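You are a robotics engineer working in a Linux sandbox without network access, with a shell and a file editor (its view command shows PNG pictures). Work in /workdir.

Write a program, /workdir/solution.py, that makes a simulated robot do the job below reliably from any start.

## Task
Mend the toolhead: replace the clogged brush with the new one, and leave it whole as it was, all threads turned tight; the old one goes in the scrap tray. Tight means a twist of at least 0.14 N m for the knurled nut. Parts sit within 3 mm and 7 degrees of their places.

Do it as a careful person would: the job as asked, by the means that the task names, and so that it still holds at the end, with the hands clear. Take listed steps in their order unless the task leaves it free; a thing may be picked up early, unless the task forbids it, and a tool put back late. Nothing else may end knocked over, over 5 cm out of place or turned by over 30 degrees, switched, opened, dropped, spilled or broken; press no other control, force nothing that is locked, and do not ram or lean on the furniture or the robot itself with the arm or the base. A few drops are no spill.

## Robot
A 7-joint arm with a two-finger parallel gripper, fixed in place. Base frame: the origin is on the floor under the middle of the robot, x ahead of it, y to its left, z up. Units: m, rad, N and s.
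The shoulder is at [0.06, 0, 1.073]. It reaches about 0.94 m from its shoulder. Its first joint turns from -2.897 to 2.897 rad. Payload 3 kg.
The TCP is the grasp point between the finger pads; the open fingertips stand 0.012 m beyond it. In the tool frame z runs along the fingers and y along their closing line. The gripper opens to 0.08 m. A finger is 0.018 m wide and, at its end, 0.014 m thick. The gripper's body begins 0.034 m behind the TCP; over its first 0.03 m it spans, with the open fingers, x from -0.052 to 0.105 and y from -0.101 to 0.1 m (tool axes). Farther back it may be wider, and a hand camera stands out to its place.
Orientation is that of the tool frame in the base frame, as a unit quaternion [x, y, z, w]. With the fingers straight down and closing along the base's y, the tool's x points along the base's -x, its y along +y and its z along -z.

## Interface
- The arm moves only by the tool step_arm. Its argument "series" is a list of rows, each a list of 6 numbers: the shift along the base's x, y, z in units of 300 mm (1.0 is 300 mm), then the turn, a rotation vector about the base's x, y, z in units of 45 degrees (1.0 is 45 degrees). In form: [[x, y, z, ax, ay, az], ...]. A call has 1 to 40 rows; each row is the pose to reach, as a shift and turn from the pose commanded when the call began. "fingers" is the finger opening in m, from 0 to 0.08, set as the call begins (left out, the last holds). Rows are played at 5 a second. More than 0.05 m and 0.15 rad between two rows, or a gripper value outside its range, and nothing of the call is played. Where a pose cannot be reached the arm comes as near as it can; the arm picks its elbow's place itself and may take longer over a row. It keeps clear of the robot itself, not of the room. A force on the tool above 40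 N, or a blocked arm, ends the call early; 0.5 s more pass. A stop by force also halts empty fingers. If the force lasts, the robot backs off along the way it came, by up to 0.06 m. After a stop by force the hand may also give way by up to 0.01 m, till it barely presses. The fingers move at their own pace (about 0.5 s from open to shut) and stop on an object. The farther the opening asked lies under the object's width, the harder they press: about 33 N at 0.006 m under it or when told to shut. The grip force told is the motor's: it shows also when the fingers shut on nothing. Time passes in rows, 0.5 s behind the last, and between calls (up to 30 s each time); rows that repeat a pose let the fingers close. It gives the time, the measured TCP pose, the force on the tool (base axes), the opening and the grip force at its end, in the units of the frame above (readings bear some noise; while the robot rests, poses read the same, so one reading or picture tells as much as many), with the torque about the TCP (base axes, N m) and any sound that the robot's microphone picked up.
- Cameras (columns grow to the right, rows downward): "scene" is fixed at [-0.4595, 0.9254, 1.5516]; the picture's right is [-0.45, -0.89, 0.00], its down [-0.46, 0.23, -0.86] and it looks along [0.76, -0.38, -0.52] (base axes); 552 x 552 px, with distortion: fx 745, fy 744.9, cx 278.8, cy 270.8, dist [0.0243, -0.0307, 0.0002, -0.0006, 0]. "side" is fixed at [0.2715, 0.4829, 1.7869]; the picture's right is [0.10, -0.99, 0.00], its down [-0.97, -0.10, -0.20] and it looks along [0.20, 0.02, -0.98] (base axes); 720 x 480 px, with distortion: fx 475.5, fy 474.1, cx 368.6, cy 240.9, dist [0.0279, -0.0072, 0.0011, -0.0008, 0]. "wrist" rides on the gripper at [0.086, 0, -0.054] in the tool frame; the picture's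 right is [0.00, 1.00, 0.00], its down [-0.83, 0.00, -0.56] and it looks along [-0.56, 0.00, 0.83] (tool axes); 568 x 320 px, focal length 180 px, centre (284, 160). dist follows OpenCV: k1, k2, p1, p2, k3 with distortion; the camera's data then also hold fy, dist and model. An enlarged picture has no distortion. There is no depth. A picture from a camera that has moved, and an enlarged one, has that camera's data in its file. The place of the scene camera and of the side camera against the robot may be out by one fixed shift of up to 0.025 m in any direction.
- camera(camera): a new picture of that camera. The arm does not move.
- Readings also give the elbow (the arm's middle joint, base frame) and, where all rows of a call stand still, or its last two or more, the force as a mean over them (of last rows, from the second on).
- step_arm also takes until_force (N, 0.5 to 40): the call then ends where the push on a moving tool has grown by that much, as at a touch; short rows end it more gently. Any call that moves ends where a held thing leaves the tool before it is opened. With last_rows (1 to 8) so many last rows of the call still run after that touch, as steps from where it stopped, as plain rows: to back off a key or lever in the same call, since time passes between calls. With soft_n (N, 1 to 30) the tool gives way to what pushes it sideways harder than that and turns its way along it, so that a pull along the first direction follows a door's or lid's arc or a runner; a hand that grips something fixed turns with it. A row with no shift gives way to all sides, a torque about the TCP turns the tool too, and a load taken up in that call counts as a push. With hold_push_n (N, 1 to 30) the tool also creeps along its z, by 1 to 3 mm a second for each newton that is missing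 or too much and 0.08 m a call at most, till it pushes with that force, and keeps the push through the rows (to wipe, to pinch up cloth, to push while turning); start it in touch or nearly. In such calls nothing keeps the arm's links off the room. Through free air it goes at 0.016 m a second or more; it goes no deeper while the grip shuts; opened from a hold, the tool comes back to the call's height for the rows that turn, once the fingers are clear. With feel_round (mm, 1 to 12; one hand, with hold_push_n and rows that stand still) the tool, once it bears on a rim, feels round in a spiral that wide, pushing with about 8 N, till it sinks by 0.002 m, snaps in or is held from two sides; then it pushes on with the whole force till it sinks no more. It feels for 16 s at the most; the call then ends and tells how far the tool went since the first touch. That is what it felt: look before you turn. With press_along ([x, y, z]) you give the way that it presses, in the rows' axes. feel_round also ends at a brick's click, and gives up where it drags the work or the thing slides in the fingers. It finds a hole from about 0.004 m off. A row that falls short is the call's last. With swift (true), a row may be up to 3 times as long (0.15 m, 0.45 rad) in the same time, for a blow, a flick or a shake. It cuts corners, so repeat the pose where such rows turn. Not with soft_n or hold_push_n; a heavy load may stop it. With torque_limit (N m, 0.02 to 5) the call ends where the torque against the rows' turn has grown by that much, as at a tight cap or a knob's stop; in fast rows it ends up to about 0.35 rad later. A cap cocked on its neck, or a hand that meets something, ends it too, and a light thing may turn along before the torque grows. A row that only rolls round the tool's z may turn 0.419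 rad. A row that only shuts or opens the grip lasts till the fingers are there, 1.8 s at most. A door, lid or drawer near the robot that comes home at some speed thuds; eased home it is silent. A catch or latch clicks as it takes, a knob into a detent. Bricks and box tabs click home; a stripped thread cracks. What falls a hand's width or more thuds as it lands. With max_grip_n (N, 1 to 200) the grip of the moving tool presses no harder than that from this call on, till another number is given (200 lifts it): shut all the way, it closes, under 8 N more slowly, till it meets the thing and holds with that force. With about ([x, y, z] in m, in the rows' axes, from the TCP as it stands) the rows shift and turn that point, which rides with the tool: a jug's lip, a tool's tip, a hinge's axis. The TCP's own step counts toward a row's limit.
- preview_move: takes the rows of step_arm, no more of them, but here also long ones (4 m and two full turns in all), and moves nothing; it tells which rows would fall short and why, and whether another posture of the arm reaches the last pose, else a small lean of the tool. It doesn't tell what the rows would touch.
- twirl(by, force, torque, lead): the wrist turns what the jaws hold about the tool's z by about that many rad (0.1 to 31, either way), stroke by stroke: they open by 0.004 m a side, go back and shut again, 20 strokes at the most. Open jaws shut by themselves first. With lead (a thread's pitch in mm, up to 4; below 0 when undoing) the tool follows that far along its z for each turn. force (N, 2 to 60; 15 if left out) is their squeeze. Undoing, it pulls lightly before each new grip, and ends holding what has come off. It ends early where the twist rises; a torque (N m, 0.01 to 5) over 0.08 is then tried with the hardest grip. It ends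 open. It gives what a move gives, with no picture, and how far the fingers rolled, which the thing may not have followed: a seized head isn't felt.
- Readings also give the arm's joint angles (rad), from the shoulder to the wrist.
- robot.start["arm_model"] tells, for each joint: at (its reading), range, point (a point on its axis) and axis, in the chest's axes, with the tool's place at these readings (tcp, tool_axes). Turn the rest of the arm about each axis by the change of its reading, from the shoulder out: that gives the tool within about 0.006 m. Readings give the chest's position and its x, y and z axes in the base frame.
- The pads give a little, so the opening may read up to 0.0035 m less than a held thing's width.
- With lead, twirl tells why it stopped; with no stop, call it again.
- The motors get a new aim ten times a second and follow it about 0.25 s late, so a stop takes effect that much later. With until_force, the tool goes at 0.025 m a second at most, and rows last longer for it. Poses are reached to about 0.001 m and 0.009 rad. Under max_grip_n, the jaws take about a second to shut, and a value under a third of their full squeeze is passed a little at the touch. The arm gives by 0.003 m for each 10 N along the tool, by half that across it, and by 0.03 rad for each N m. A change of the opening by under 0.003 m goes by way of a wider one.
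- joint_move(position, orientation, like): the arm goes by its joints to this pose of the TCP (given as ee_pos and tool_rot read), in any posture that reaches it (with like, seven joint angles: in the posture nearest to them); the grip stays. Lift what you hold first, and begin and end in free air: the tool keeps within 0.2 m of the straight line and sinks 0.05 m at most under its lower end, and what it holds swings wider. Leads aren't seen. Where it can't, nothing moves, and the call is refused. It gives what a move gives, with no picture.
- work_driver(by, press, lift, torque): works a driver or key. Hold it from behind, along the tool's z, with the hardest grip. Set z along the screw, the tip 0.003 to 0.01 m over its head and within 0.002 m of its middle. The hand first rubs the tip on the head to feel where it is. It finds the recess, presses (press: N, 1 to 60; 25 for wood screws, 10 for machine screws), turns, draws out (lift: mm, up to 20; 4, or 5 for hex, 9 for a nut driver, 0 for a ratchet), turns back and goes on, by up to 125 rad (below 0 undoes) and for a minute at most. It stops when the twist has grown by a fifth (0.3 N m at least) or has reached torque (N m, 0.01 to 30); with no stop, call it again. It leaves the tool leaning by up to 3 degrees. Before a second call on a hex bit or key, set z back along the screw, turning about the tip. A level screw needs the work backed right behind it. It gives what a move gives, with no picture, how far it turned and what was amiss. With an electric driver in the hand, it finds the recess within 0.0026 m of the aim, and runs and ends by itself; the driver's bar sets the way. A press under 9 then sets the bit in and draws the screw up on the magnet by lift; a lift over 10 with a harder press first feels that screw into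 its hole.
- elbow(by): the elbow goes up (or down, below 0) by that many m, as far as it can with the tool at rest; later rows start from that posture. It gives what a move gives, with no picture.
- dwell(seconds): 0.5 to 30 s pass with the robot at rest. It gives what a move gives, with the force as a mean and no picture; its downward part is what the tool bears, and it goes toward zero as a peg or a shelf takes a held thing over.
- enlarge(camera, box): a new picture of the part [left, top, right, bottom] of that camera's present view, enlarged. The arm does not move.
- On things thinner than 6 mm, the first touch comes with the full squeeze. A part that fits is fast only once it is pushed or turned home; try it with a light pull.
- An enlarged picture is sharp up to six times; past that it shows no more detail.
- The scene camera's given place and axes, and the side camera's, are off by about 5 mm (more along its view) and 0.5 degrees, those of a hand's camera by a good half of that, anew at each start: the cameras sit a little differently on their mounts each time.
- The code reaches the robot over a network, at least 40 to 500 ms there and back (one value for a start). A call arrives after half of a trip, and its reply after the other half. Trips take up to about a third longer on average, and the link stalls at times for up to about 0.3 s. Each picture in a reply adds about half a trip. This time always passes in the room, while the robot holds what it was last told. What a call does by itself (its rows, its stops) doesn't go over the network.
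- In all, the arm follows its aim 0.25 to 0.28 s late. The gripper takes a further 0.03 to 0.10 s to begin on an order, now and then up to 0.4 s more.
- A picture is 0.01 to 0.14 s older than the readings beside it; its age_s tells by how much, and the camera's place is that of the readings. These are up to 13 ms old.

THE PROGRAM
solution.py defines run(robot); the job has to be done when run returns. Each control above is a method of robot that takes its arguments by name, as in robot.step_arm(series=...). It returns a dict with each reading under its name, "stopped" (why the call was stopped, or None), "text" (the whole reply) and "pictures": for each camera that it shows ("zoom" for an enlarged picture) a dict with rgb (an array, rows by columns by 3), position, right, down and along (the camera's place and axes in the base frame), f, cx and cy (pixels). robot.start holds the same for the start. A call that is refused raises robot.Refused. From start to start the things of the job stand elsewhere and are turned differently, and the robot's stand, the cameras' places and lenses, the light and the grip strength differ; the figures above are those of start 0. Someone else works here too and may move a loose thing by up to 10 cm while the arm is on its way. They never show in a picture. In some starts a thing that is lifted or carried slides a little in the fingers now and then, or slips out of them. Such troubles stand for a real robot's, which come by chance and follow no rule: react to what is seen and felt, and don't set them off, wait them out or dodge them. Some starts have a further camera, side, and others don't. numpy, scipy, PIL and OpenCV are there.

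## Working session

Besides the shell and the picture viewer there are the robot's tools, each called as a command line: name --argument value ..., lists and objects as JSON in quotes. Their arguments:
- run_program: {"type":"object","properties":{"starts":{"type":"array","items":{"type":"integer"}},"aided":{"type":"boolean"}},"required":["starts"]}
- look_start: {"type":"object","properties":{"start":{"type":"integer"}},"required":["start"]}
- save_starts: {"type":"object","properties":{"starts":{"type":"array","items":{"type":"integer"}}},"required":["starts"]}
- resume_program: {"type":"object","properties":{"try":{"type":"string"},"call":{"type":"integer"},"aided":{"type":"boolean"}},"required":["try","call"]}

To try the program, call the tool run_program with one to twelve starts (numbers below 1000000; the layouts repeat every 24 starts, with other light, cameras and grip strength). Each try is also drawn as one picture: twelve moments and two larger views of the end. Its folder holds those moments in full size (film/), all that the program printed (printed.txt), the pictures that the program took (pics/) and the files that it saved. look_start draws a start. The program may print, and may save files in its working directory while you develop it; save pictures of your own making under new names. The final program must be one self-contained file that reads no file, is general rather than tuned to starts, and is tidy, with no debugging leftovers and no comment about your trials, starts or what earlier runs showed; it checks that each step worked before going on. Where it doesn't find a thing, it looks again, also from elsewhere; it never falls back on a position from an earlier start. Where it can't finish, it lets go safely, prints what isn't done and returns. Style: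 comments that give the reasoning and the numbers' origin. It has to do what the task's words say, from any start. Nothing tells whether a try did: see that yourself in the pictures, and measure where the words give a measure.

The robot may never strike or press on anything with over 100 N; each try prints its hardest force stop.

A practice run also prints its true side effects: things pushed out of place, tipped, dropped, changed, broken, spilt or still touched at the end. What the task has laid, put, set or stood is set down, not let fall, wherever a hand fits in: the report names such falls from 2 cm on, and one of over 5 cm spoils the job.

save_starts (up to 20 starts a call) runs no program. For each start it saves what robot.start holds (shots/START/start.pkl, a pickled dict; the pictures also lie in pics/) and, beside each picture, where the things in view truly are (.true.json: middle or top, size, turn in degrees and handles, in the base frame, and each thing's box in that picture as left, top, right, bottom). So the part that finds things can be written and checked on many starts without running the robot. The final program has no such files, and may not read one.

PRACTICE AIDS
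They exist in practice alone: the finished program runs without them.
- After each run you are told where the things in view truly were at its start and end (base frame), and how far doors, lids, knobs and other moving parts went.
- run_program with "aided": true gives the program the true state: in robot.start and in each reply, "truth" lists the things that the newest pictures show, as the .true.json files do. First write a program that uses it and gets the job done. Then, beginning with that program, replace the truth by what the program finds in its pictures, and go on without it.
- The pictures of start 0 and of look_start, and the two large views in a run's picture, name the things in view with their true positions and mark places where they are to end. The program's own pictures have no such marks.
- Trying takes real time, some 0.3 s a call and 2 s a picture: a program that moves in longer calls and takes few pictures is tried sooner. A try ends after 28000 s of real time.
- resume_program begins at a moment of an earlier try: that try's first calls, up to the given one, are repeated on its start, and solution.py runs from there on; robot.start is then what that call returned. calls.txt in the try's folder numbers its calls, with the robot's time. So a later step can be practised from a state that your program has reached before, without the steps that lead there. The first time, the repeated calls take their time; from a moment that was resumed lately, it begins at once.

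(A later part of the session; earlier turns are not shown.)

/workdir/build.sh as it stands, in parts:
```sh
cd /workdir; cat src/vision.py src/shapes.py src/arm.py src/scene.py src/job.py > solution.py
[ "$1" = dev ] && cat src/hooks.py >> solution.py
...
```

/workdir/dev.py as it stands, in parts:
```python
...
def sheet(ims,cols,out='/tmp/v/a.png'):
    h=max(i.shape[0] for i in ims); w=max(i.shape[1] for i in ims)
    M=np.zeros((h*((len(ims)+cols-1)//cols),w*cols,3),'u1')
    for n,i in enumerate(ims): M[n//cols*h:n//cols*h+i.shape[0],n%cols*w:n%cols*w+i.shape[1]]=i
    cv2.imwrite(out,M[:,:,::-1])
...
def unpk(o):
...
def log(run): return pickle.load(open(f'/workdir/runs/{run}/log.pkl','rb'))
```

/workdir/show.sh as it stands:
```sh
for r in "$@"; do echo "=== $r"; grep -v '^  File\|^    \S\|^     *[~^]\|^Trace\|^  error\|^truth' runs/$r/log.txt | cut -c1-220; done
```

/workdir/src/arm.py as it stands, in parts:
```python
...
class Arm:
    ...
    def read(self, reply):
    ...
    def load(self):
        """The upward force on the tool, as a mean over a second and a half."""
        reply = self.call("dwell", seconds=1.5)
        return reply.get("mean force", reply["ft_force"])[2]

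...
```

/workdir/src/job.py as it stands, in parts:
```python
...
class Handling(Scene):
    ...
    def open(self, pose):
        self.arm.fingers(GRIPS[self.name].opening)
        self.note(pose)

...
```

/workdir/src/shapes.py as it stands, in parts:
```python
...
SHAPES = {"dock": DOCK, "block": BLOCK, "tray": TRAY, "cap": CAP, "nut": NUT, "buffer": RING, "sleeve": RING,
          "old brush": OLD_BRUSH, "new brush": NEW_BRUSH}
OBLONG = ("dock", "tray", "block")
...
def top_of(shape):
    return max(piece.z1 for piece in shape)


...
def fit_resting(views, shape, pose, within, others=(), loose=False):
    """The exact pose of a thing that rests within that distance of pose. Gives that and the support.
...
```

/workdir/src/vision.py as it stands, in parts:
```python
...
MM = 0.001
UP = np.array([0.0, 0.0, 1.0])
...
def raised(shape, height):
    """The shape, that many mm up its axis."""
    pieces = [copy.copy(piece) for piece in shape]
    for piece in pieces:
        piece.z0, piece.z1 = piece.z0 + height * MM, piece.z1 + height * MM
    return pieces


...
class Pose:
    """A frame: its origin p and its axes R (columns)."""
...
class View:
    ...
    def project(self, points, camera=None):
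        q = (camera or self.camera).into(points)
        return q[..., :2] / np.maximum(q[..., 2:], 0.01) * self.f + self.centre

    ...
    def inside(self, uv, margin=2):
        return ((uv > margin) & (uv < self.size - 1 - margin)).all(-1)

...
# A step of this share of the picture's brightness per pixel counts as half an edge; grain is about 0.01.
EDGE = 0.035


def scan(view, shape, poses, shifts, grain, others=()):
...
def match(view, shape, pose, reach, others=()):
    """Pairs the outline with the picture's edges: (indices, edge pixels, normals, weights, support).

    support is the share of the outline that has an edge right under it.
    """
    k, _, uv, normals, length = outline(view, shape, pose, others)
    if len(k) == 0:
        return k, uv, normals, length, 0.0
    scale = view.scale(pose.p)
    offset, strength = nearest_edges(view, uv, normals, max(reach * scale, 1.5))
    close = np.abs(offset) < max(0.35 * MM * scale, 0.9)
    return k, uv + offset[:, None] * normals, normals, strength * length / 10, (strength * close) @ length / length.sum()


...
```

```bash
cd /workdir && python - <<'EOF'
s=open('src/vision.py').read()
s=s.replace("close = np.abs(offset) < max(0.35 * MM * scale, 0.9)","close = np.abs(offset) < max(TOL * scale, 0.9)").replace("EDGE = 0.035\n","EDGE = 0.035\nTOL = 0.35 * MM\n")
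open('src/vision.py','w').write(s)
EOF
cat > t3.py <<'EOF'
from dev import *
import glob,vision
X=pickle.load(open('drops.pkl','rb')); pos={}; neg={}
def stack(parts): return [pc for n,h in parts.items() for pc in raised(SHAPES[n],h/MM)]
def sups(views,sh,P,oth):
    out=[]
    for tol in (.35,.6,.8):
        vision.TOL=tol*MM; out.append(np.mean([match(v,sh,P,max(.5,tol*1.3)*MM,oth)[4] for v in views]))
    vision.TOL=.35*MM; return out
for f in sorted(glob.glob('runs/025*')):
    for kind,name,d,T in log(f[5:]):
        if kind=='measure':
            views,old,P,sup,others,parts=unpk(d)
            if len(views)==1: pos.setdefault(name+str(len(parts)),[]).append(sups(views,stack(parts),P,others))
for run,(D,G) in X.items():
    D=unpk(D); G=unpk(G); pl=D['places']; fixed=[(SHAPES[n],pl[n]) for n in OBLONG]
    H={'cap1':({'cap':0},[pl['dock'].p+.054*UP]),'nut1':({'nut':0},[pl['dock'].p+.072*UP]),'buffer2':({'buffer':0,'sleeve':.012},[pl['dock'].p+.088*UP]+[pl['block'].out([s*.035,0,.062]) for s in (1,-1)]),
       'new brush3':({'new brush':0,'buffer':.058,'sleeve':.07},[pl['dock'].p+.03*UP]+[pl['block'].out([s*.035,0,.004]) for s in (1,-1)]),'new brush1':({'new brush':0},[pl['dock'].p+.03*UP]+[pl['block'].out([s*.035,0,.004]) for s in (1,-1)])}
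    for v in sum(D['near'].values(),[]):
        for k,(parts,ps) in H.items():
            sh=stack(parts)
            for p in ps:
                if v.inside(v.project(p+np.outer([.3,.9],UP)*top_of(sh))).all() and len(neg.get(k,[]))<40:
                    P,s=fit_resting([v],sh,Pose(p),6*MM,fixed); neg.setdefault(k,[]).append(sups([v],sh,P,fixed))
for k in pos: print(k.ljust(11),len(pos[k]),'min',np.min(pos[k],0).round(2),'med',np.median(pos[k],0).round(2),*(['| neg',len(neg[k]),'med',np.median(neg[k],0).round(2),'p90',np.percentile(neg[k],90,axis=0).round(2),'max',np.max(neg[k],0).round(2)] if k in neg else []))
EOF
python t3.py
```

```text
cap1        22 min [0.45 0.61 0.7 ] med [0.59 0.71 0.77] | neg 2 med [0.14 0.19 0.23] p90 [0.14 0.21 0.24] max [0.14 0.22 0.25]
nut1        24 min [0.18 0.26 0.29] med [0.83 0.91 0.94] | neg 8 med [0.19 0.24 0.27] p90 [0.24 0.3  0.34] max [0.27 0.32 0.39]
buffer2     15 min [0.66 0.78 0.85] med [0.81 0.92 0.93] | neg 21 med [0.23 0.3  0.34] p90 [0.33 0.41 0.46] max [0.43 0.52 0.58]
old brush1  18 min [0.61 0.74 0.82] med [0.77 0.86 0.89]
new brush1  11 min [0.67 0.8  0.88] med [0.86 0.94 0.96] | neg 6 med [0.22 0.26 0.3 ] p90 [0.3  0.36 0.41] max [0.36 0.44 0.51]
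tray1       7 min [0.85 0.85 0.85] med [0.88 0.88 0.88]
new brush3  7 min [0.43 0.7  0.8 ] med [0.63 0.81 0.88] | neg 6 med [0.2  0.26 0.32] p90 [0.29 0.38 0.44] max [0.32 0.45 0.53]
dock1       9 min [0.83 0.88 0.94] med [0.97 0.98 0.99]
```

```bash
cd /workdir && grep -h "measure nut" runs/025*/log.txt | grep -v "sup 0.[789]" ; grep -B12 -A6 "measure nut NO" runs/025*/log.txt | cut -c1-200 | grep -v dwell | head -40
```

```text
  #137 measure nut NO sup 0.18  d=[-7.   3.6  0. ] err [4.  0.5 0.3] tilt 0/0
runs/025_start2/log.txt-  #100 shut ['nut'] w 0.0308 [-0.0005  0.      0.0475]
runs/025_start2/log.txt-   #104 step_arm p=[0.4388, 0.5097, 0.8644] w=0.0308/25.6 F=[0.2, -0.1, 0.3] stopped in row 1: TOUCH 
runs/025_start2/log.txt-  #112 shut ['nut'] w 0.0315 [-0.0005 -0.      0.0463]
runs/025_start2/log.txt-== park nut call 120 t 302 real 605 cpu 37 
runs/025_start2/log.txt-  #123 at [0.3051 0.5501 0.7866] yaw 251 (rel 185) tilt 0 slack 0.196
runs/025_start2/log.txt-  #124 held nut sup 0.75 dfoot=[ 0.6  0.  -0.5] swing 0.014 side -0.003 err [0.7 0.8 0.4] tilt 1/0
runs/025_start2/log.txt-  #131 held nut sup 0.87 dfoot=[ 0.1 -0.1 -0.1] swing -0.000 side -0.002 err [0.5 1.1 0.2] tilt 0/0
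runs/025_start2/log.txt-   #133 step_arm p=[0.3047, 0.5499, 0.7865] w=0.0316/25.1 F=[-0.3, -0.3, 1.2] stopped in row 1: TOUCH 
runs/025_start2/log.txt-   #134 step_arm p=[0.3047, 0.5495, 0.7865] w=0.0316/25.0 F=[0.4, -1.0, 2.0] stopped in row 1: TOUCH 
runs/025_start2/log.txt-  #134 lowered nut off [-0.2  0.8  0.5]
runs/025_start2/log.txt:  #137 measure nut NO sup 0.18  d=[-7.   3.6  0. ] err [4.  0.5 0.3] tilt 0/0
runs/025_start2/log.txt-== find nut call 137 t 331 real 656 cpu 40 lost ['nut']
runs/025_start2/log.txt-  #139 glance moved=True {}
runs/025_start2/log.txt-  #142 guesses nut [([0.295, 0.555, 0.762], 'err [1.  1.9 0.3] tilt 0/0')]
runs/025_start2/log.txt-  #148 locate nut ok sup 0.81  d=[-0.1 -0.3 -0.5] err [ 0.4  0.2 -0.1] tilt 0/0
runs/025_start2/log.txt-== take buffer call 148 t 358 real 680 cpu 42 
runs/025_start2/log.txt-  #152 at [0.439  0.5091 0.8403] yaw -2 (rel -55) tilt 50 slack 0.049
```

```bash
cd /workdir && for f in runs/02[2345]*/log.txt; do awk -v f=$f '/lowered/ {l=$0; n=NR} /measure (nut|cap)/ && n && NR-n<4 {print substr(f,6,12), $3, $4, $5, $6, $7, $8, $9, $10,$11; n=0}' $f; done | cut -c1-70 | paste - - | column -t -s$'\t' | head -30; sed -n '133,139p' runs/025_start2/calls.txt; ls runs/025_start2/pics | sed -n '20,30p' | tr '\n' ' '
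```

```text
133 324.3 s step_arm
134 325.5 s step_arm
135 326.9 s step_arm
136 330.9 s step_arm
137 331.1 s enlarge
138 337.5 s step_arm
139 337.8 s camera
018_zoom.png 021_zoom.json 021_zoom.png 023_zoom.json 023_zoom.png 024_wrist.json 024_wrist.png 027_wrist.json 027_wrist.png 028_zoom.json 028_zoom.png bash: column: command not found
```

```bash
cd /workdir && for f in runs/02[2345]*/log.txt; do awk -v f=$f '/lowered/ {l=$0; n=NR} /measure (nut|cap)/ && n && NR-n<4 {sub(/err.*/,""); sub(/.*measure/,""); print substr(f,6,11), $0; n=0}' $f; done | tr -s ' ' | paste - - - | head -20; cat > t3.py <<'EOF'
from dev import *
ims=[]
for run,nos in (('025_start2',(131,137)),('024_start2',(131,140))):
  for kind,name,d,T in log(run):
    if kind in('measure','held') and name=='nut':
        d=unpk(d); v=d[0][0] if kind=='measure' else d[0]
        if v.no in nos: ims.append(np.clip(v.rgb,0,255).astype('u1')); print(run,v.no,T['knurled nut'])
sheet(ims,2)
EOF
python t3.py
```

```text
022_start0/ cap sup 0.60 d=[-0.7 0.1 -0. ] 	022_start0/ nut sup 0.87 d=[-0.6 -0.1 -0. ] 	022_start1/ cap sup 0.50 d=[ 1.6 1.3 -0. ] 
022_start1/ nut sup 0.78 d=[0.8 0.1 0. ] 	022_start2/ cap sup 0.50 d=[ 1.4 -0.5 -0. ] 	022_start2/ nut sup 0.87 d=[ 1.1 -0.5 0. ] 
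022_start3/ cap sup 0.58 d=[ 0.7 0.4 -0. ] 	023_start0/ cap sup 0.56 d=[-0.8 -0.9 -0. ] 	023_start0/ nut sup 0.80 d=[-0.7 0.4 -0. ] 
023_start0/ cap sup 0.57 d=[0. 0.7 0. ] 	023_start10 cap sup 0.73 d=[ 2.2 -1.4 -0. ] 	023_start10 nut sup 0.85 d=[-0. -1. -0.] 
023_start11 cap sup 0.59 d=[ 0.9 -0.2 -0. ] 	023_start11 nut sup 0.82 d=[ 0.8 -1. -0. ] 	023_start11 cap sup 0.55 d=[1.1 0.1 0. ] 
023_start25 cap sup 0.45 d=[ 0.8 0.5 -0. ] 	023_start26 cap sup 0.53 d=[-0.7 0.5 -0. ] 	023_start3/ cap sup 0.59 d=[ 1.3 -0. -0. ] 
023_start3/ nut sup 0.83 d=[-5.5 -6.6 -0. ] 	023_start3/ cap sup 0.58 d=[ 0.2 -0.1 0. ] 	023_start4/ cap sup 0.48 d=[ 0.4 -0. -0. ] 
023_start4/ nut sup 0.77 d=[-0.8 0.5 -0. ] 	023_start5/ cap sup 0.64 d=[ 0.3 -3.1 -0. ] 	023_start5/ nut sup 0.86 d=[-1. -0.4 0. ] 
023_start5/ cap sup 0.66 d=[-0.2 -0.5 -0. ] 	023_start6/ cap sup 0.58 d=[ 1.5 0.7 -0. ] 	023_start6/ nut sup 0.82 d=[ 0.6 -0.3 -0. ] 
023_start6/ cap sup 0.58 d=[-0. -0.3 -0. ] 	023_start7/ cap sup 0.58 d=[ 0.2 0.6 -0. ] 	023_start7/ nut sup 0.65 d=[-6.3 5.7 0. ] 
023_start7/ cap sup 0.21 d=[ 5.8 -3.1 -0. ] 	023_start8/ cap sup 0.52 d=[ 0.2 -0.1 -0. ] 	023_start8/ nut sup 0.83 d=[-0.3 0. 0. ] 
023_start8/ cap sup 0.56 d=[0.6 0.3 0. ] 	023_start9/ cap sup 0.59 d=[ 0.4 -0.8 -0. ] 	023_start9/ nut sup 0.83 d=[ 0.6 -0.1 -0. ] 
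023_start9/ cap sup 0.50 d=[0. 0.6 0. ] 	024_start1/ cap ok sup 0.49 d=[ 1. -0.7 -0. ] 	024_start1/ nut ok sup 0.88 d=[ 1.3 -0.1 -0. ] 
024_start1/ nut ok sup 0.85 d=[-0.1 -0. -0. ] 	024_start1/ cap ok sup 0.66 d=[-0.4 0. -0. ] 	024_start2/ nut ok sup 0.84 d=[-6.2 8.8 0. ] 
024_start4/ cap ok sup 0.49 d=[-0.5 0.3 0. ] 	024_start4/ nut ok sup 0.79 d=[-0.3 1.6 -0. ] 	024_start4/ nut ok sup 0.82 d=[ 0. -0.8 -0. ] 
024_start4/ cap ok sup 0.54 d=[ 0. 0.4 -0. ] 	024_start7/ cap NO sup 0.20 d=[ 0.3 6.8 -0. ] 	024_start7/ nut ok sup 0.69 d=[-0.3 -1.8 0. ] 
025_start1/ cap ok sup 0.53 d=[ 1.6 -0.2 -0. ] 	025_start1/ nut ok sup 0.87 d=[ 1. -0.2 -0. ] 	025_start1/ cap ok sup 0.67 d=[-1.3 -0.6 -0. ] 
025_start2/ cap ok sup 0.60 d=[ 1.1 0.3 -0. ] 	025_start2/ nut NO sup 0.18 d=[-7. 3.6 0. ] 	025_start4/ cap ok sup 0.48 d=[-0.1 1.4 0. ] 
025_start4/ nut ok sup 0.83 d=[-0.6 0.1 0. ] 	025_start4/ nut ok sup 0.82 d=[-0.3 0.1 -0. ] 	025_start4/ cap ok sup 0.59 d=[-0.4 -0.3 -0. ] 
025_start7/ cap ok sup 0.57 d=[ 2. -0.7 -0. ] 	025_start7/ nut ok sup 0.83 d=[-0.3 0. -0. ] 	025_start7/ nut ok sup 0.82 d=[ 0. -0.5 -0. ] 
025_start2 131 {'name': 'knurled nut', 'centre': [0.305, 0.549, 0.773], 'size': [0.032, 0.032, 0.044], 'yaw': -165.0, 'tilt': 0, 'foot_top_z': [0.751, 0.795]}
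025_start2 137 {'name': 'knurled nut', 'centre': [0.294, 0.553, 0.762], 'size': [0.032, 0.032, 0.044], 'yaw': -165.0, 'tilt': 0, 'foot_top_z': [0.74, 0.784]}
024_start2 131 {'name': 'knurled nut', 'centre': [0.16, 0.691, 0.772], 'size': [0.032, 0.032, 0.044], 'yaw': 163.0, 'tilt': 1, 'foot_top_z': [0.75, 0.795]}
024_start2 140 {'name': 'knurled nut', 'centre': [0.153, 0.698, 0.762], 'size': [0.032, 0.032, 0.044], 'yaw': 163.0, 'tilt': 0, 'foot_top_z': [0.74, 0.784]}
```

View /tmp/v/a.png

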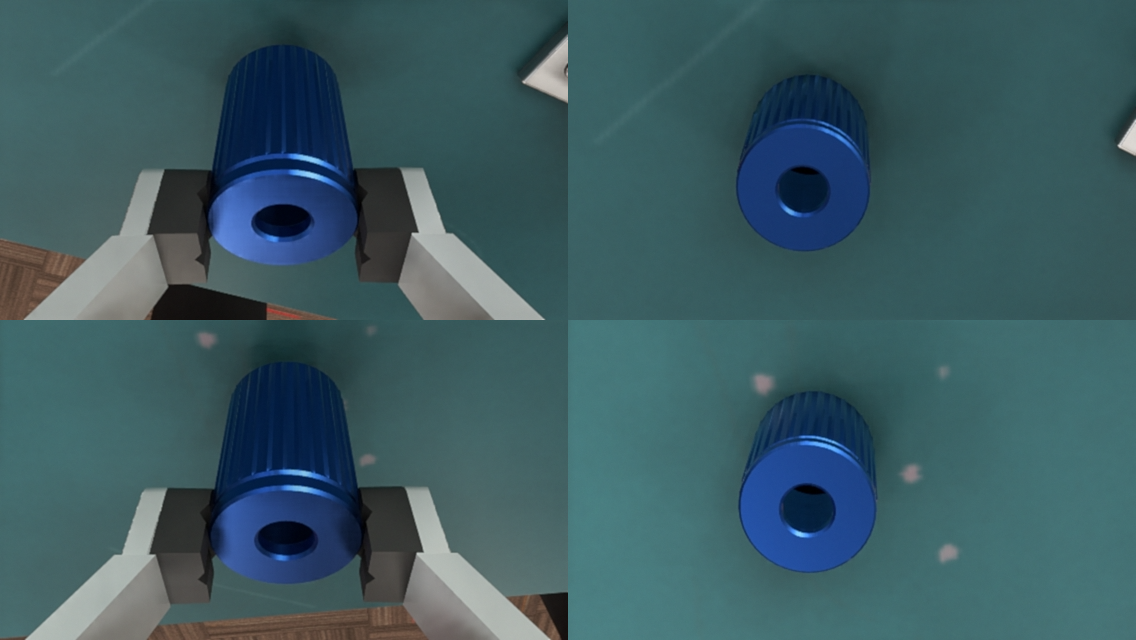

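```bash
cd /workdir && bash show.sh 024_start7 | sed -n '/park cap/,/nut_off/p' | cut -c1-170; bash show.sh 023_start7 | tail -22 | cut -c1-200; for r in 023_start3 023_start7; do grep -B3 "measure nut" runs/$r/log.txt | sed -n '5,9p' | cut -c1-170; done
```

```text
== park cap call 40 t 93 real 157 cpu 33 
  #43 at [0.3354 0.6449 0.8257] yaw 192 (rel 125) tilt -0 slack 0.100
  #44 held cap sup 0.62 dfoot=[-0.1 -0.  -0.3] swing 0.002 side -0.000 err [-0.5 -0.5  0.3] tilt 0/0
  #48 held cap sup 0.54 dfoot=[ 1.9 -0.1 12.1] swing 0.015 side 0.000 err [0.8 0.6 1.4] tilt 1/0
   #52 step_arm p=[0.3327, 0.6437, 0.8393] w=0.0424/34.2 F=[0.2, -0.1, -0.1] stopped in row 1: TOUCH 
   #53 step_arm p=[0.3336, 0.6436, 0.8391] w=0.0424/34.4 F=[-0.3, -1.4, 1.2] stopped in row 1: TOUCH 
  #53 lowered cap off [ 1.6 -0.4  1.6]
  #56 measure cap NO sup 0.20  d=[ 0.3  6.8 -0. ] err [ 0.4 -2.4  1. ] tilt 0/0
== find cap call 56 t 121 real 220 cpu 37 lost ['cap']
  #59 glance moved=True {}
  #61 guesses cap [([0.6, 0.65, 0.763], 'err [265.1  -4.2 -31.4] tilt 90/0')]
  #65 locate cap NO sup 0.15  d=[313.6 -18.1  19. ] err [260.4 -10.4 -36.4] tilt 92/0
  #71 guesses cap [([0.335, 0.655, 0.795], 'err [0.1 0.8 1. ] tilt 0/0')]
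  #75 locate cap ok sup 0.58  d=[ 0.2 -0.9 -0.2] err [-0.1 -0.3  0.8] tilt 0/0
== nut_off call 75 t 201 real 316 cpu 74 
  #269 held nut sup 0.77 dfoot=[-0.1  0.1 -0.5] swing 0.005 side -0.009 err [-0.1  0.   0.3] tilt 1
   #289 step_arm p=[0.5797, 0.5089, 0.864] w=0.0315/33.9 F=[0.8, 0.4, 1.1] stopped in row 1: TOUCH 
   #290 step_arm p=[0.5798, 0.509, 0.8639] w=0.0315/33.8 F=[0.6, 0.4, 1.1] stopped in row 1: TOUCH 
  #290 lowered nut rest -0.0 xy [0.6 0. ]
   #294 twirl p=[0.5798, 0.5088, 0.8619] w=0.0488/0.0 F=[-0.06, 0.17, 0.17]  {'fingers rolled': 7.505, 'strokes': 3}
   #296 twirl p=[0.5798, 0.5088, 0.8612] w=0.0489/0.0 F=[-0.05, 0.01, 0.01]  {'fingers rolled': 7.505, 'strokes': 4}
   #300 twirl p=[0.5796, 0.509, 0.8614] w=0.0492/0.1 F=[-0.12, -0.24, 0.08] the twist at the wrist rose to the torque asked for {'fingers rolled': 6.859, 'strokes': 5}
  #302 measure nut sup 0.68 d=[ 0.1 -0.2  0. ] err [-0.3 -0.3  0.3] tilt 0
== cap_on call 302 t 658 real 1216
  #305 at [0.3349 0.6456 0.8315] yaw 72 (rel 5) tilt 0 slack 0.100
  #306 measure cap sup 0.55 d=[-0.2 -0.8 -0. ] err [-0.3 -0.2  0.9] tilt 0
  #318 hold cap w 0.0421 F 34.0 [-0.0002  0.      0.0918]
  #322 at [0.5794 0.5085 0.8862] yaw 69 (rel 25) tilt -0 slack 0.076
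  #323 measure dock sup 0.88 d=[ 0.3  0.1 -0. ] err [-0.1  0.   0.5] tilt 0
  #324 held cap sup 0.67 dfoot=[-0.3  0.6  6.5] swing -0.042 side -0.006 err [0.8 1.2 0.8] tilt 0
   #351 step_arm p=[0.5796, 0.5042, 0.8954] w=0.0418/33.5 F=[-1.2, -0.9, 0.9] stopped in row 1: TOUCH 
   #352 step_arm p=[0.5791, 0.5034, 0.8943] w=0.0418/33.9 F=[-1.7, -1.6, -1.8] stopped in row 1: TOUCH {'heard': 'snap'}
  #352 lowered cap rest 1.7 xy [ 0.2 -1.7]
   #356 dwell p=[0.5788, 0.5035, 0.9006] w=0.0418/33.5 F=[1.24, -0.64, -3.13]  
   #359 step_arm p=[0.5794, 0.5045, 0.937] w=0.0700/0.0 F=[-0.3, -0.1, -0.5]  {'heard': 'pop'}
  #360 measure cap sup 0.21 d=[ 5.8 -3.1 -0. ] err [ -2.3   1.  -46. ] tilt 8
real 1346.330863237381
--
   #100 step_arm p=[0.6144, 0.4545, 0.7867] w=0.0307/29.9 F=[-0.4, 0.1, 0.6] stopped in row 1: TOUCH 
   #101 step_arm p=[0.6144, 0.4545, 0.7867] w=0.0307/29.4 F=[-0.2, -0.5, 0.7] stopped in row 1: TOUCH 
  #101 lowered nut rest 2.1 xy [0.2 0.7]
  #104 measure nut sup 0.83 d=[-5.5 -6.6 -0. ] err [ 0.9 -0.  -0.4] tilt 0
--
   #108 step_arm p=[0.44, 0.4904, 0.7869] w=0.0308/33.5 F=[0.8, 0.5, 1.2] stopped in row 1: TOUCH 
   #109 step_arm p=[0.4399, 0.4904, 0.7868] w=0.0308/33.4 F=[0.7, 0.2, -0.6] stopped in row 1: TOUCH 
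  #109 lowered nut rest 0.7 xy [-0.3  0.7]
  #112 measure nut sup 0.65 d=[-6.3  5.7  0. ] err [-0.7 -0.2  0.3] tilt 0
```

```bash
cd /workdir; cat > solution.py <<'EOF'
import numpy as np
def run(robot):
    def look(tag):
        r = robot.enlarge(camera='wrist', box=[184, 100, 384, 260])
        print(tag, [(t['centre'], t['tilt'], t['yaw']) for t in r['truth'] if t['name'] == 'knurled nut' and 'centre' in t])
    def go(tag, dz=0, n=2, **k):
        r = robot.step_arm(series=[[0, 0, dz / .3 * (i + 1) / n, 0, 0, 0] for i in range(n)], **k)
        print(tag, r['t'], r['ee_pos'], r['grip_width'], r['grip_force'], r['ft_force'], r['wrist_torque'], r.get('heard')); look(tag)
    go('held')
    go('open36', fingers=.036)
    go('open55', fingers=.055)
    go('wait', n=10)
    go('up3', .003)
    go('down', -.003)
    go('shut', fingers=0)
    go('open55', fingers=.055)
    go('up3', .003)
    go('up10', .01)
    go('up30', .03, 4)
EOF
```

```text
(no output)
```

resume_program --try "025_start2" --call 134 --aided true

```text
start 2: the program ran to its end; ended at 341 s after 22 calls; force stops 0; side effects: none; picture: runs/026_start2/film.png
truly, at the start (base frame, m): new brush middle [0.406, 0.696, 0.806], turned -13.0 degrees; knurled nut middle [0.438, 0.509, 0.834], turned -45.0 degrees; storage cap middle [0.438, 0.509, 0.849], turned -45.0 degrees; clogged brush middle [0.438, 0.509, 0.832], turned -45.0 degrees; scrap tray top [0.559, 0.382, 0.744], turned -18.0 degrees
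truly, at the end (base frame, m): new brush middle [0.406, 0.696, 0.806], turned -13.0 degrees; rubber buffer middle [0.439, 0.51, 0.834], turned -44.0 degrees; brass sleeve middle [0.439, 0.51, 0.846], turned -44.0 degrees; knurled nut middle [0.305, 0.55, 0.762], turned -163.0 degrees; storage cap middle [0.165, 0.68, 0.794], turned -57.0 degrees; clogged brush middle [0.439, 0.51, 0.832], turned -43.0 degrees; scrap tray top [0.559, 0.382, 0.744], turned -18.0 degrees; toolhead body middle [0.438, 0.509, 0.783], turned -45.0 degrees; brush block middle [0.372, 0.704, 0.766], turned -13.0 degrees; scrap tray middle [0.559, 0.382, 0.755], turned -18.0 degrees; leaflet middle [0.708, 0.722, 0.873], turned -27.0 degrees
held 322.4 [0.3054, 0.5499, 0.7874] 0.0316 24.6 [0.8, 0.6, -1.4] [0.01, 0.02, -0.02] None
held [([0.305, 0.55, 0.762], 0, -163.0)]
open36 324.2 [0.3054, 0.5499, 0.7874] 0.0358 0.1 [0.4, -0.3, -0.3] [-0.06, -0.01, 0.01] None
open36 [([0.305, 0.55, 0.762], 0, -163.0)]
open55 326.0 [0.3054, 0.5499, 0.7874] 0.0548 0.1 [0.5, 0.0, -0.1] [-0.04, 0.01, 0.01] None
open55 [([0.305, 0.55, 0.762], 0, -163.0)]
wait 329.1 [0.3054, 0.5499, 0.7874] 0.0548 0.1 [0.6, -0.5, 0.0] [0.02, 0.01, 0.01] None
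wait [([0.305, 0.55, 0.762], 0, -163.0)]
up3 330.7 [0.3046, 0.5497, 0.7893] 0.0548 0.0 [0.7, -0.1, 0.6] [0.01, 0.0, -0.01] None
up3 [([0.305, 0.55, 0.762], 0, -163.0)]
down 332.3 [0.3049, 0.5485, 0.7869] 0.0548 0.1 [0.5, 0.3, -0.1] [0.04, 0.02, 0.03] None
down [([0.305, 0.55, 0.762], 0, -163.0)]
shut 334.1 [0.3048, 0.5486, 0.7869] 0.0317 25.1 [0.7, -0.1, 0.8] [0.0, 0.02, 0.04] None
shut [([0.305, 0.55, 0.762], 0, -163.0)]
open55 335.8 [0.3048, 0.5486, 0.7869] 0.0556 0.2 [0.8, -0.8, 0.5] [0.01, -0.02, 0.02] None
open55 [([0.305, 0.55, 0.762], 0, -163.0)]
up3 337.4 [0.3047, 0.5485, 0.7897] 0.0556 0.0 [0.1, -0.1, 0.5] [0.03, 0.0, 0.01] None
up3 [([0.305, 0.55, 0.762], 0, -163.0)]
up10 338.9 [0.3049, 0.5495, 0.8] 0.0556 0.1 [-0.2, -0.2, -0.2] [-0.02, 0.02, 0.0] None
up10 [([0.305, 0.55, 0.762], 0, -163.0)]
up30 340.9 [0.3043, 0.5491, 0.8303] 0.0556 0.0 [-0.2, 0.4, -0.1] [-0.02, 0.0, 0.03] None
up30 [([0.305, 0.55, 0.762], 0, -163.0)]
```

```bash
cd /workdir && python - <<'EOF'
s=open('solution.py').read()
s=s[:s.index("    go('held')")]+'''    go('open55', fingers=.055)
    go('up10', .01)
    go('up30', .03, 4)
'''
open('solution.py','w').write(s)
EOF
```

```text
(no output)
```

resume_program --try "025_start2" --call 134 --aided true

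```text
start 2: the program ran to its end; ended at 327 s after 6 calls; force stops 0; side effects: none; picture: runs/027_start2/film.png
truly, at the start (base frame, m): new brush middle [0.406, 0.696, 0.806], turned -13.0 degrees; knurled nut middle [0.438, 0.509, 0.834], turned -45.0 degrees; storage cap middle [0.438, 0.509, 0.849], turned -45.0 degrees; clogged brush middle [0.438, 0.509, 0.832], turned -45.0 degrees; scrap tray top [0.559, 0.382, 0.744], turned -18.0 degrees
truly, at the end (base frame, m): new brush middle [0.406, 0.696, 0.806], turned -13.0 degrees; rubber buffer middle [0.439, 0.51, 0.834], turned -44.0 degrees; brass sleeve middle [0.439, 0.51, 0.846], turned -44.0 degrees; knurled nut middle [0.305, 0.55, 0.762], turned -163.0 degrees; storage cap middle [0.165, 0.68, 0.794], turned -57.0 degrees; clogged brush middle [0.439, 0.51, 0.832], turned -43.0 degrees; scrap tray top [0.559, 0.382, 0.744], turned -18.0 degrees; toolhead body middle [0.438, 0.509, 0.783], turned -45.0 degrees; brush block middle [0.372, 0.704, 0.766], turned -13.0 degrees; scrap tray middle [0.559, 0.382, 0.755], turned -18.0 degrees; leaflet middle [0.708, 0.722, 0.873], turned -27.0 degrees
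open55 322.6 [0.3053, 0.5499, 0.7874] 0.0545 0.0 [1.1, 0.7, -1.6] [0.01, 0.01, -0.02] None
open55 [([0.305, 0.55, 0.762], 0, -163.0)]
up10 324.2 [0.3044, 0.5497, 0.7978] 0.0545 0.0 [-0.5, -0.1, 0.4] [-0.01, 0.0, 0.0] None
up10 [([0.305, 0.55, 0.762], 0, -163.0)]
up30 326.2 [0.3054, 0.5489, 0.8277] 0.0545 0.1 [-0.8, 0.2, 0.6] [0.01, 0.03, 0.03] None
up30 [([0.305, 0.55, 0.762], 0, -163.0)]
```

```bash
cd /workdir; python - <<'EOF'
import pickle,numpy as np
np.set_printoptions(precision=4,suppress=True)
s=pickle.load(open('shots/0/start.pkl','rb')); m=s['arm_model']
for k in m: print(k,np.array(m[k]).tolist())
print(s['elbow'],s['ee_pos'])
EOF
grep -B3 "out of reach" runs/025_start10/log.txt | head -5 | cut -c1-200; grep -h "out of reach," runs/0*/log.txt | wc -l;  grep -h " at \[" runs/02[345]*/log.txt | grep "tilt 50" | sed 's/.*rel/rel/' | sort | uniq -c | sort -k3 -n | awk '{printf "%s/%s ", $3,$7}'
```

```text
at [0.30683, -0.33615, 0.00262, 2.49146, 0.00052, 0.98681, 0.30962]
range [[-2.86234, 2.86234], [-1.72788, 1.72788], [-2.86234, 2.86234], [0.10472, 3.03687], [-2.86234, 2.86234], [-0.57596, 3.12414], [-3.64774, 2.07694]]
point [[0.06, 0.0, 0.0], [0.06, 0.0, 0.0], [-0.0394, -0.0315, 0.2983], [0.0348, -0.0078, 0.3255], [0.3833, 0.1035, 0.1824], [0.3833, 0.1035, 0.1824], [0.467, 0.1302, 0.0753]]
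axis [[0.0, 0.0, 1.0], [-0.302, 0.9533, 0.0], [-0.3144, -0.0996, 0.944], [-0.3044, 0.9526, -0.0009], [0.7945, 0.2534, -0.5519], [-0.3041, 0.9526, -0.0004], [-0.0005, -0.0006, -1.0]]
slides [False, False, False, False, False, False, False]
tcp [0.467, 0.1301, -0.0247]
tool_axes [[-1.0, 0.0005, 0.0005], [0.0005, 1.0, -0.0006], [-0.0005, -0.0006, -1.0]]
[0.0332, -0.0082, 1.4014] [0.4669, 0.1303, 1.0483]
   #110 step_arm p=[0.4714, 0.3161, 0.9706] w=0.0433/0.0 F=[-0.08, -0.14, -0.3]  {'heard': 'thud'}
   #111 dwell p=[0.4714, 0.3161, 0.9705] w=0.0433/0.0 F=[-0.04, 0.31, 0.09]  
dropped ['nut'] [0.4688 0.3146 0.9234]
   #113 step_arm p=[0.3951, 0.3913, 0.944] w=0.0502/0.1 F=[-0.8, -0.4, 0.2]  {'out of reach, approached as far as the arm can': 'row 11 (row 11: joint 6 at its end (1 is at the shoulder); short by 0.0
--
1
-95)/0.159 -95)/0.160 -85)/0.037 -85)/0.038 -55)/0.049 55)/0.095 65)/0.127 65)/0.129 75)/0.074 85)/0.041 85)/0.046 95)/0.161 115)/0.089 125)/0.083 125)/0.058 135)/0.065 135)/0.099 135)/0.064 135)/0.150 145)/0.023 145)/0.115 145)/0.166 145)/0.260 145)/0.116 145)/0.152 155)/0.054 155)/0.117 155)/0.168 165)/0.170 165)/0.264 165)/0.270 175)/0.122 175)/0.268 175)/0.269 185)/0.269 
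```

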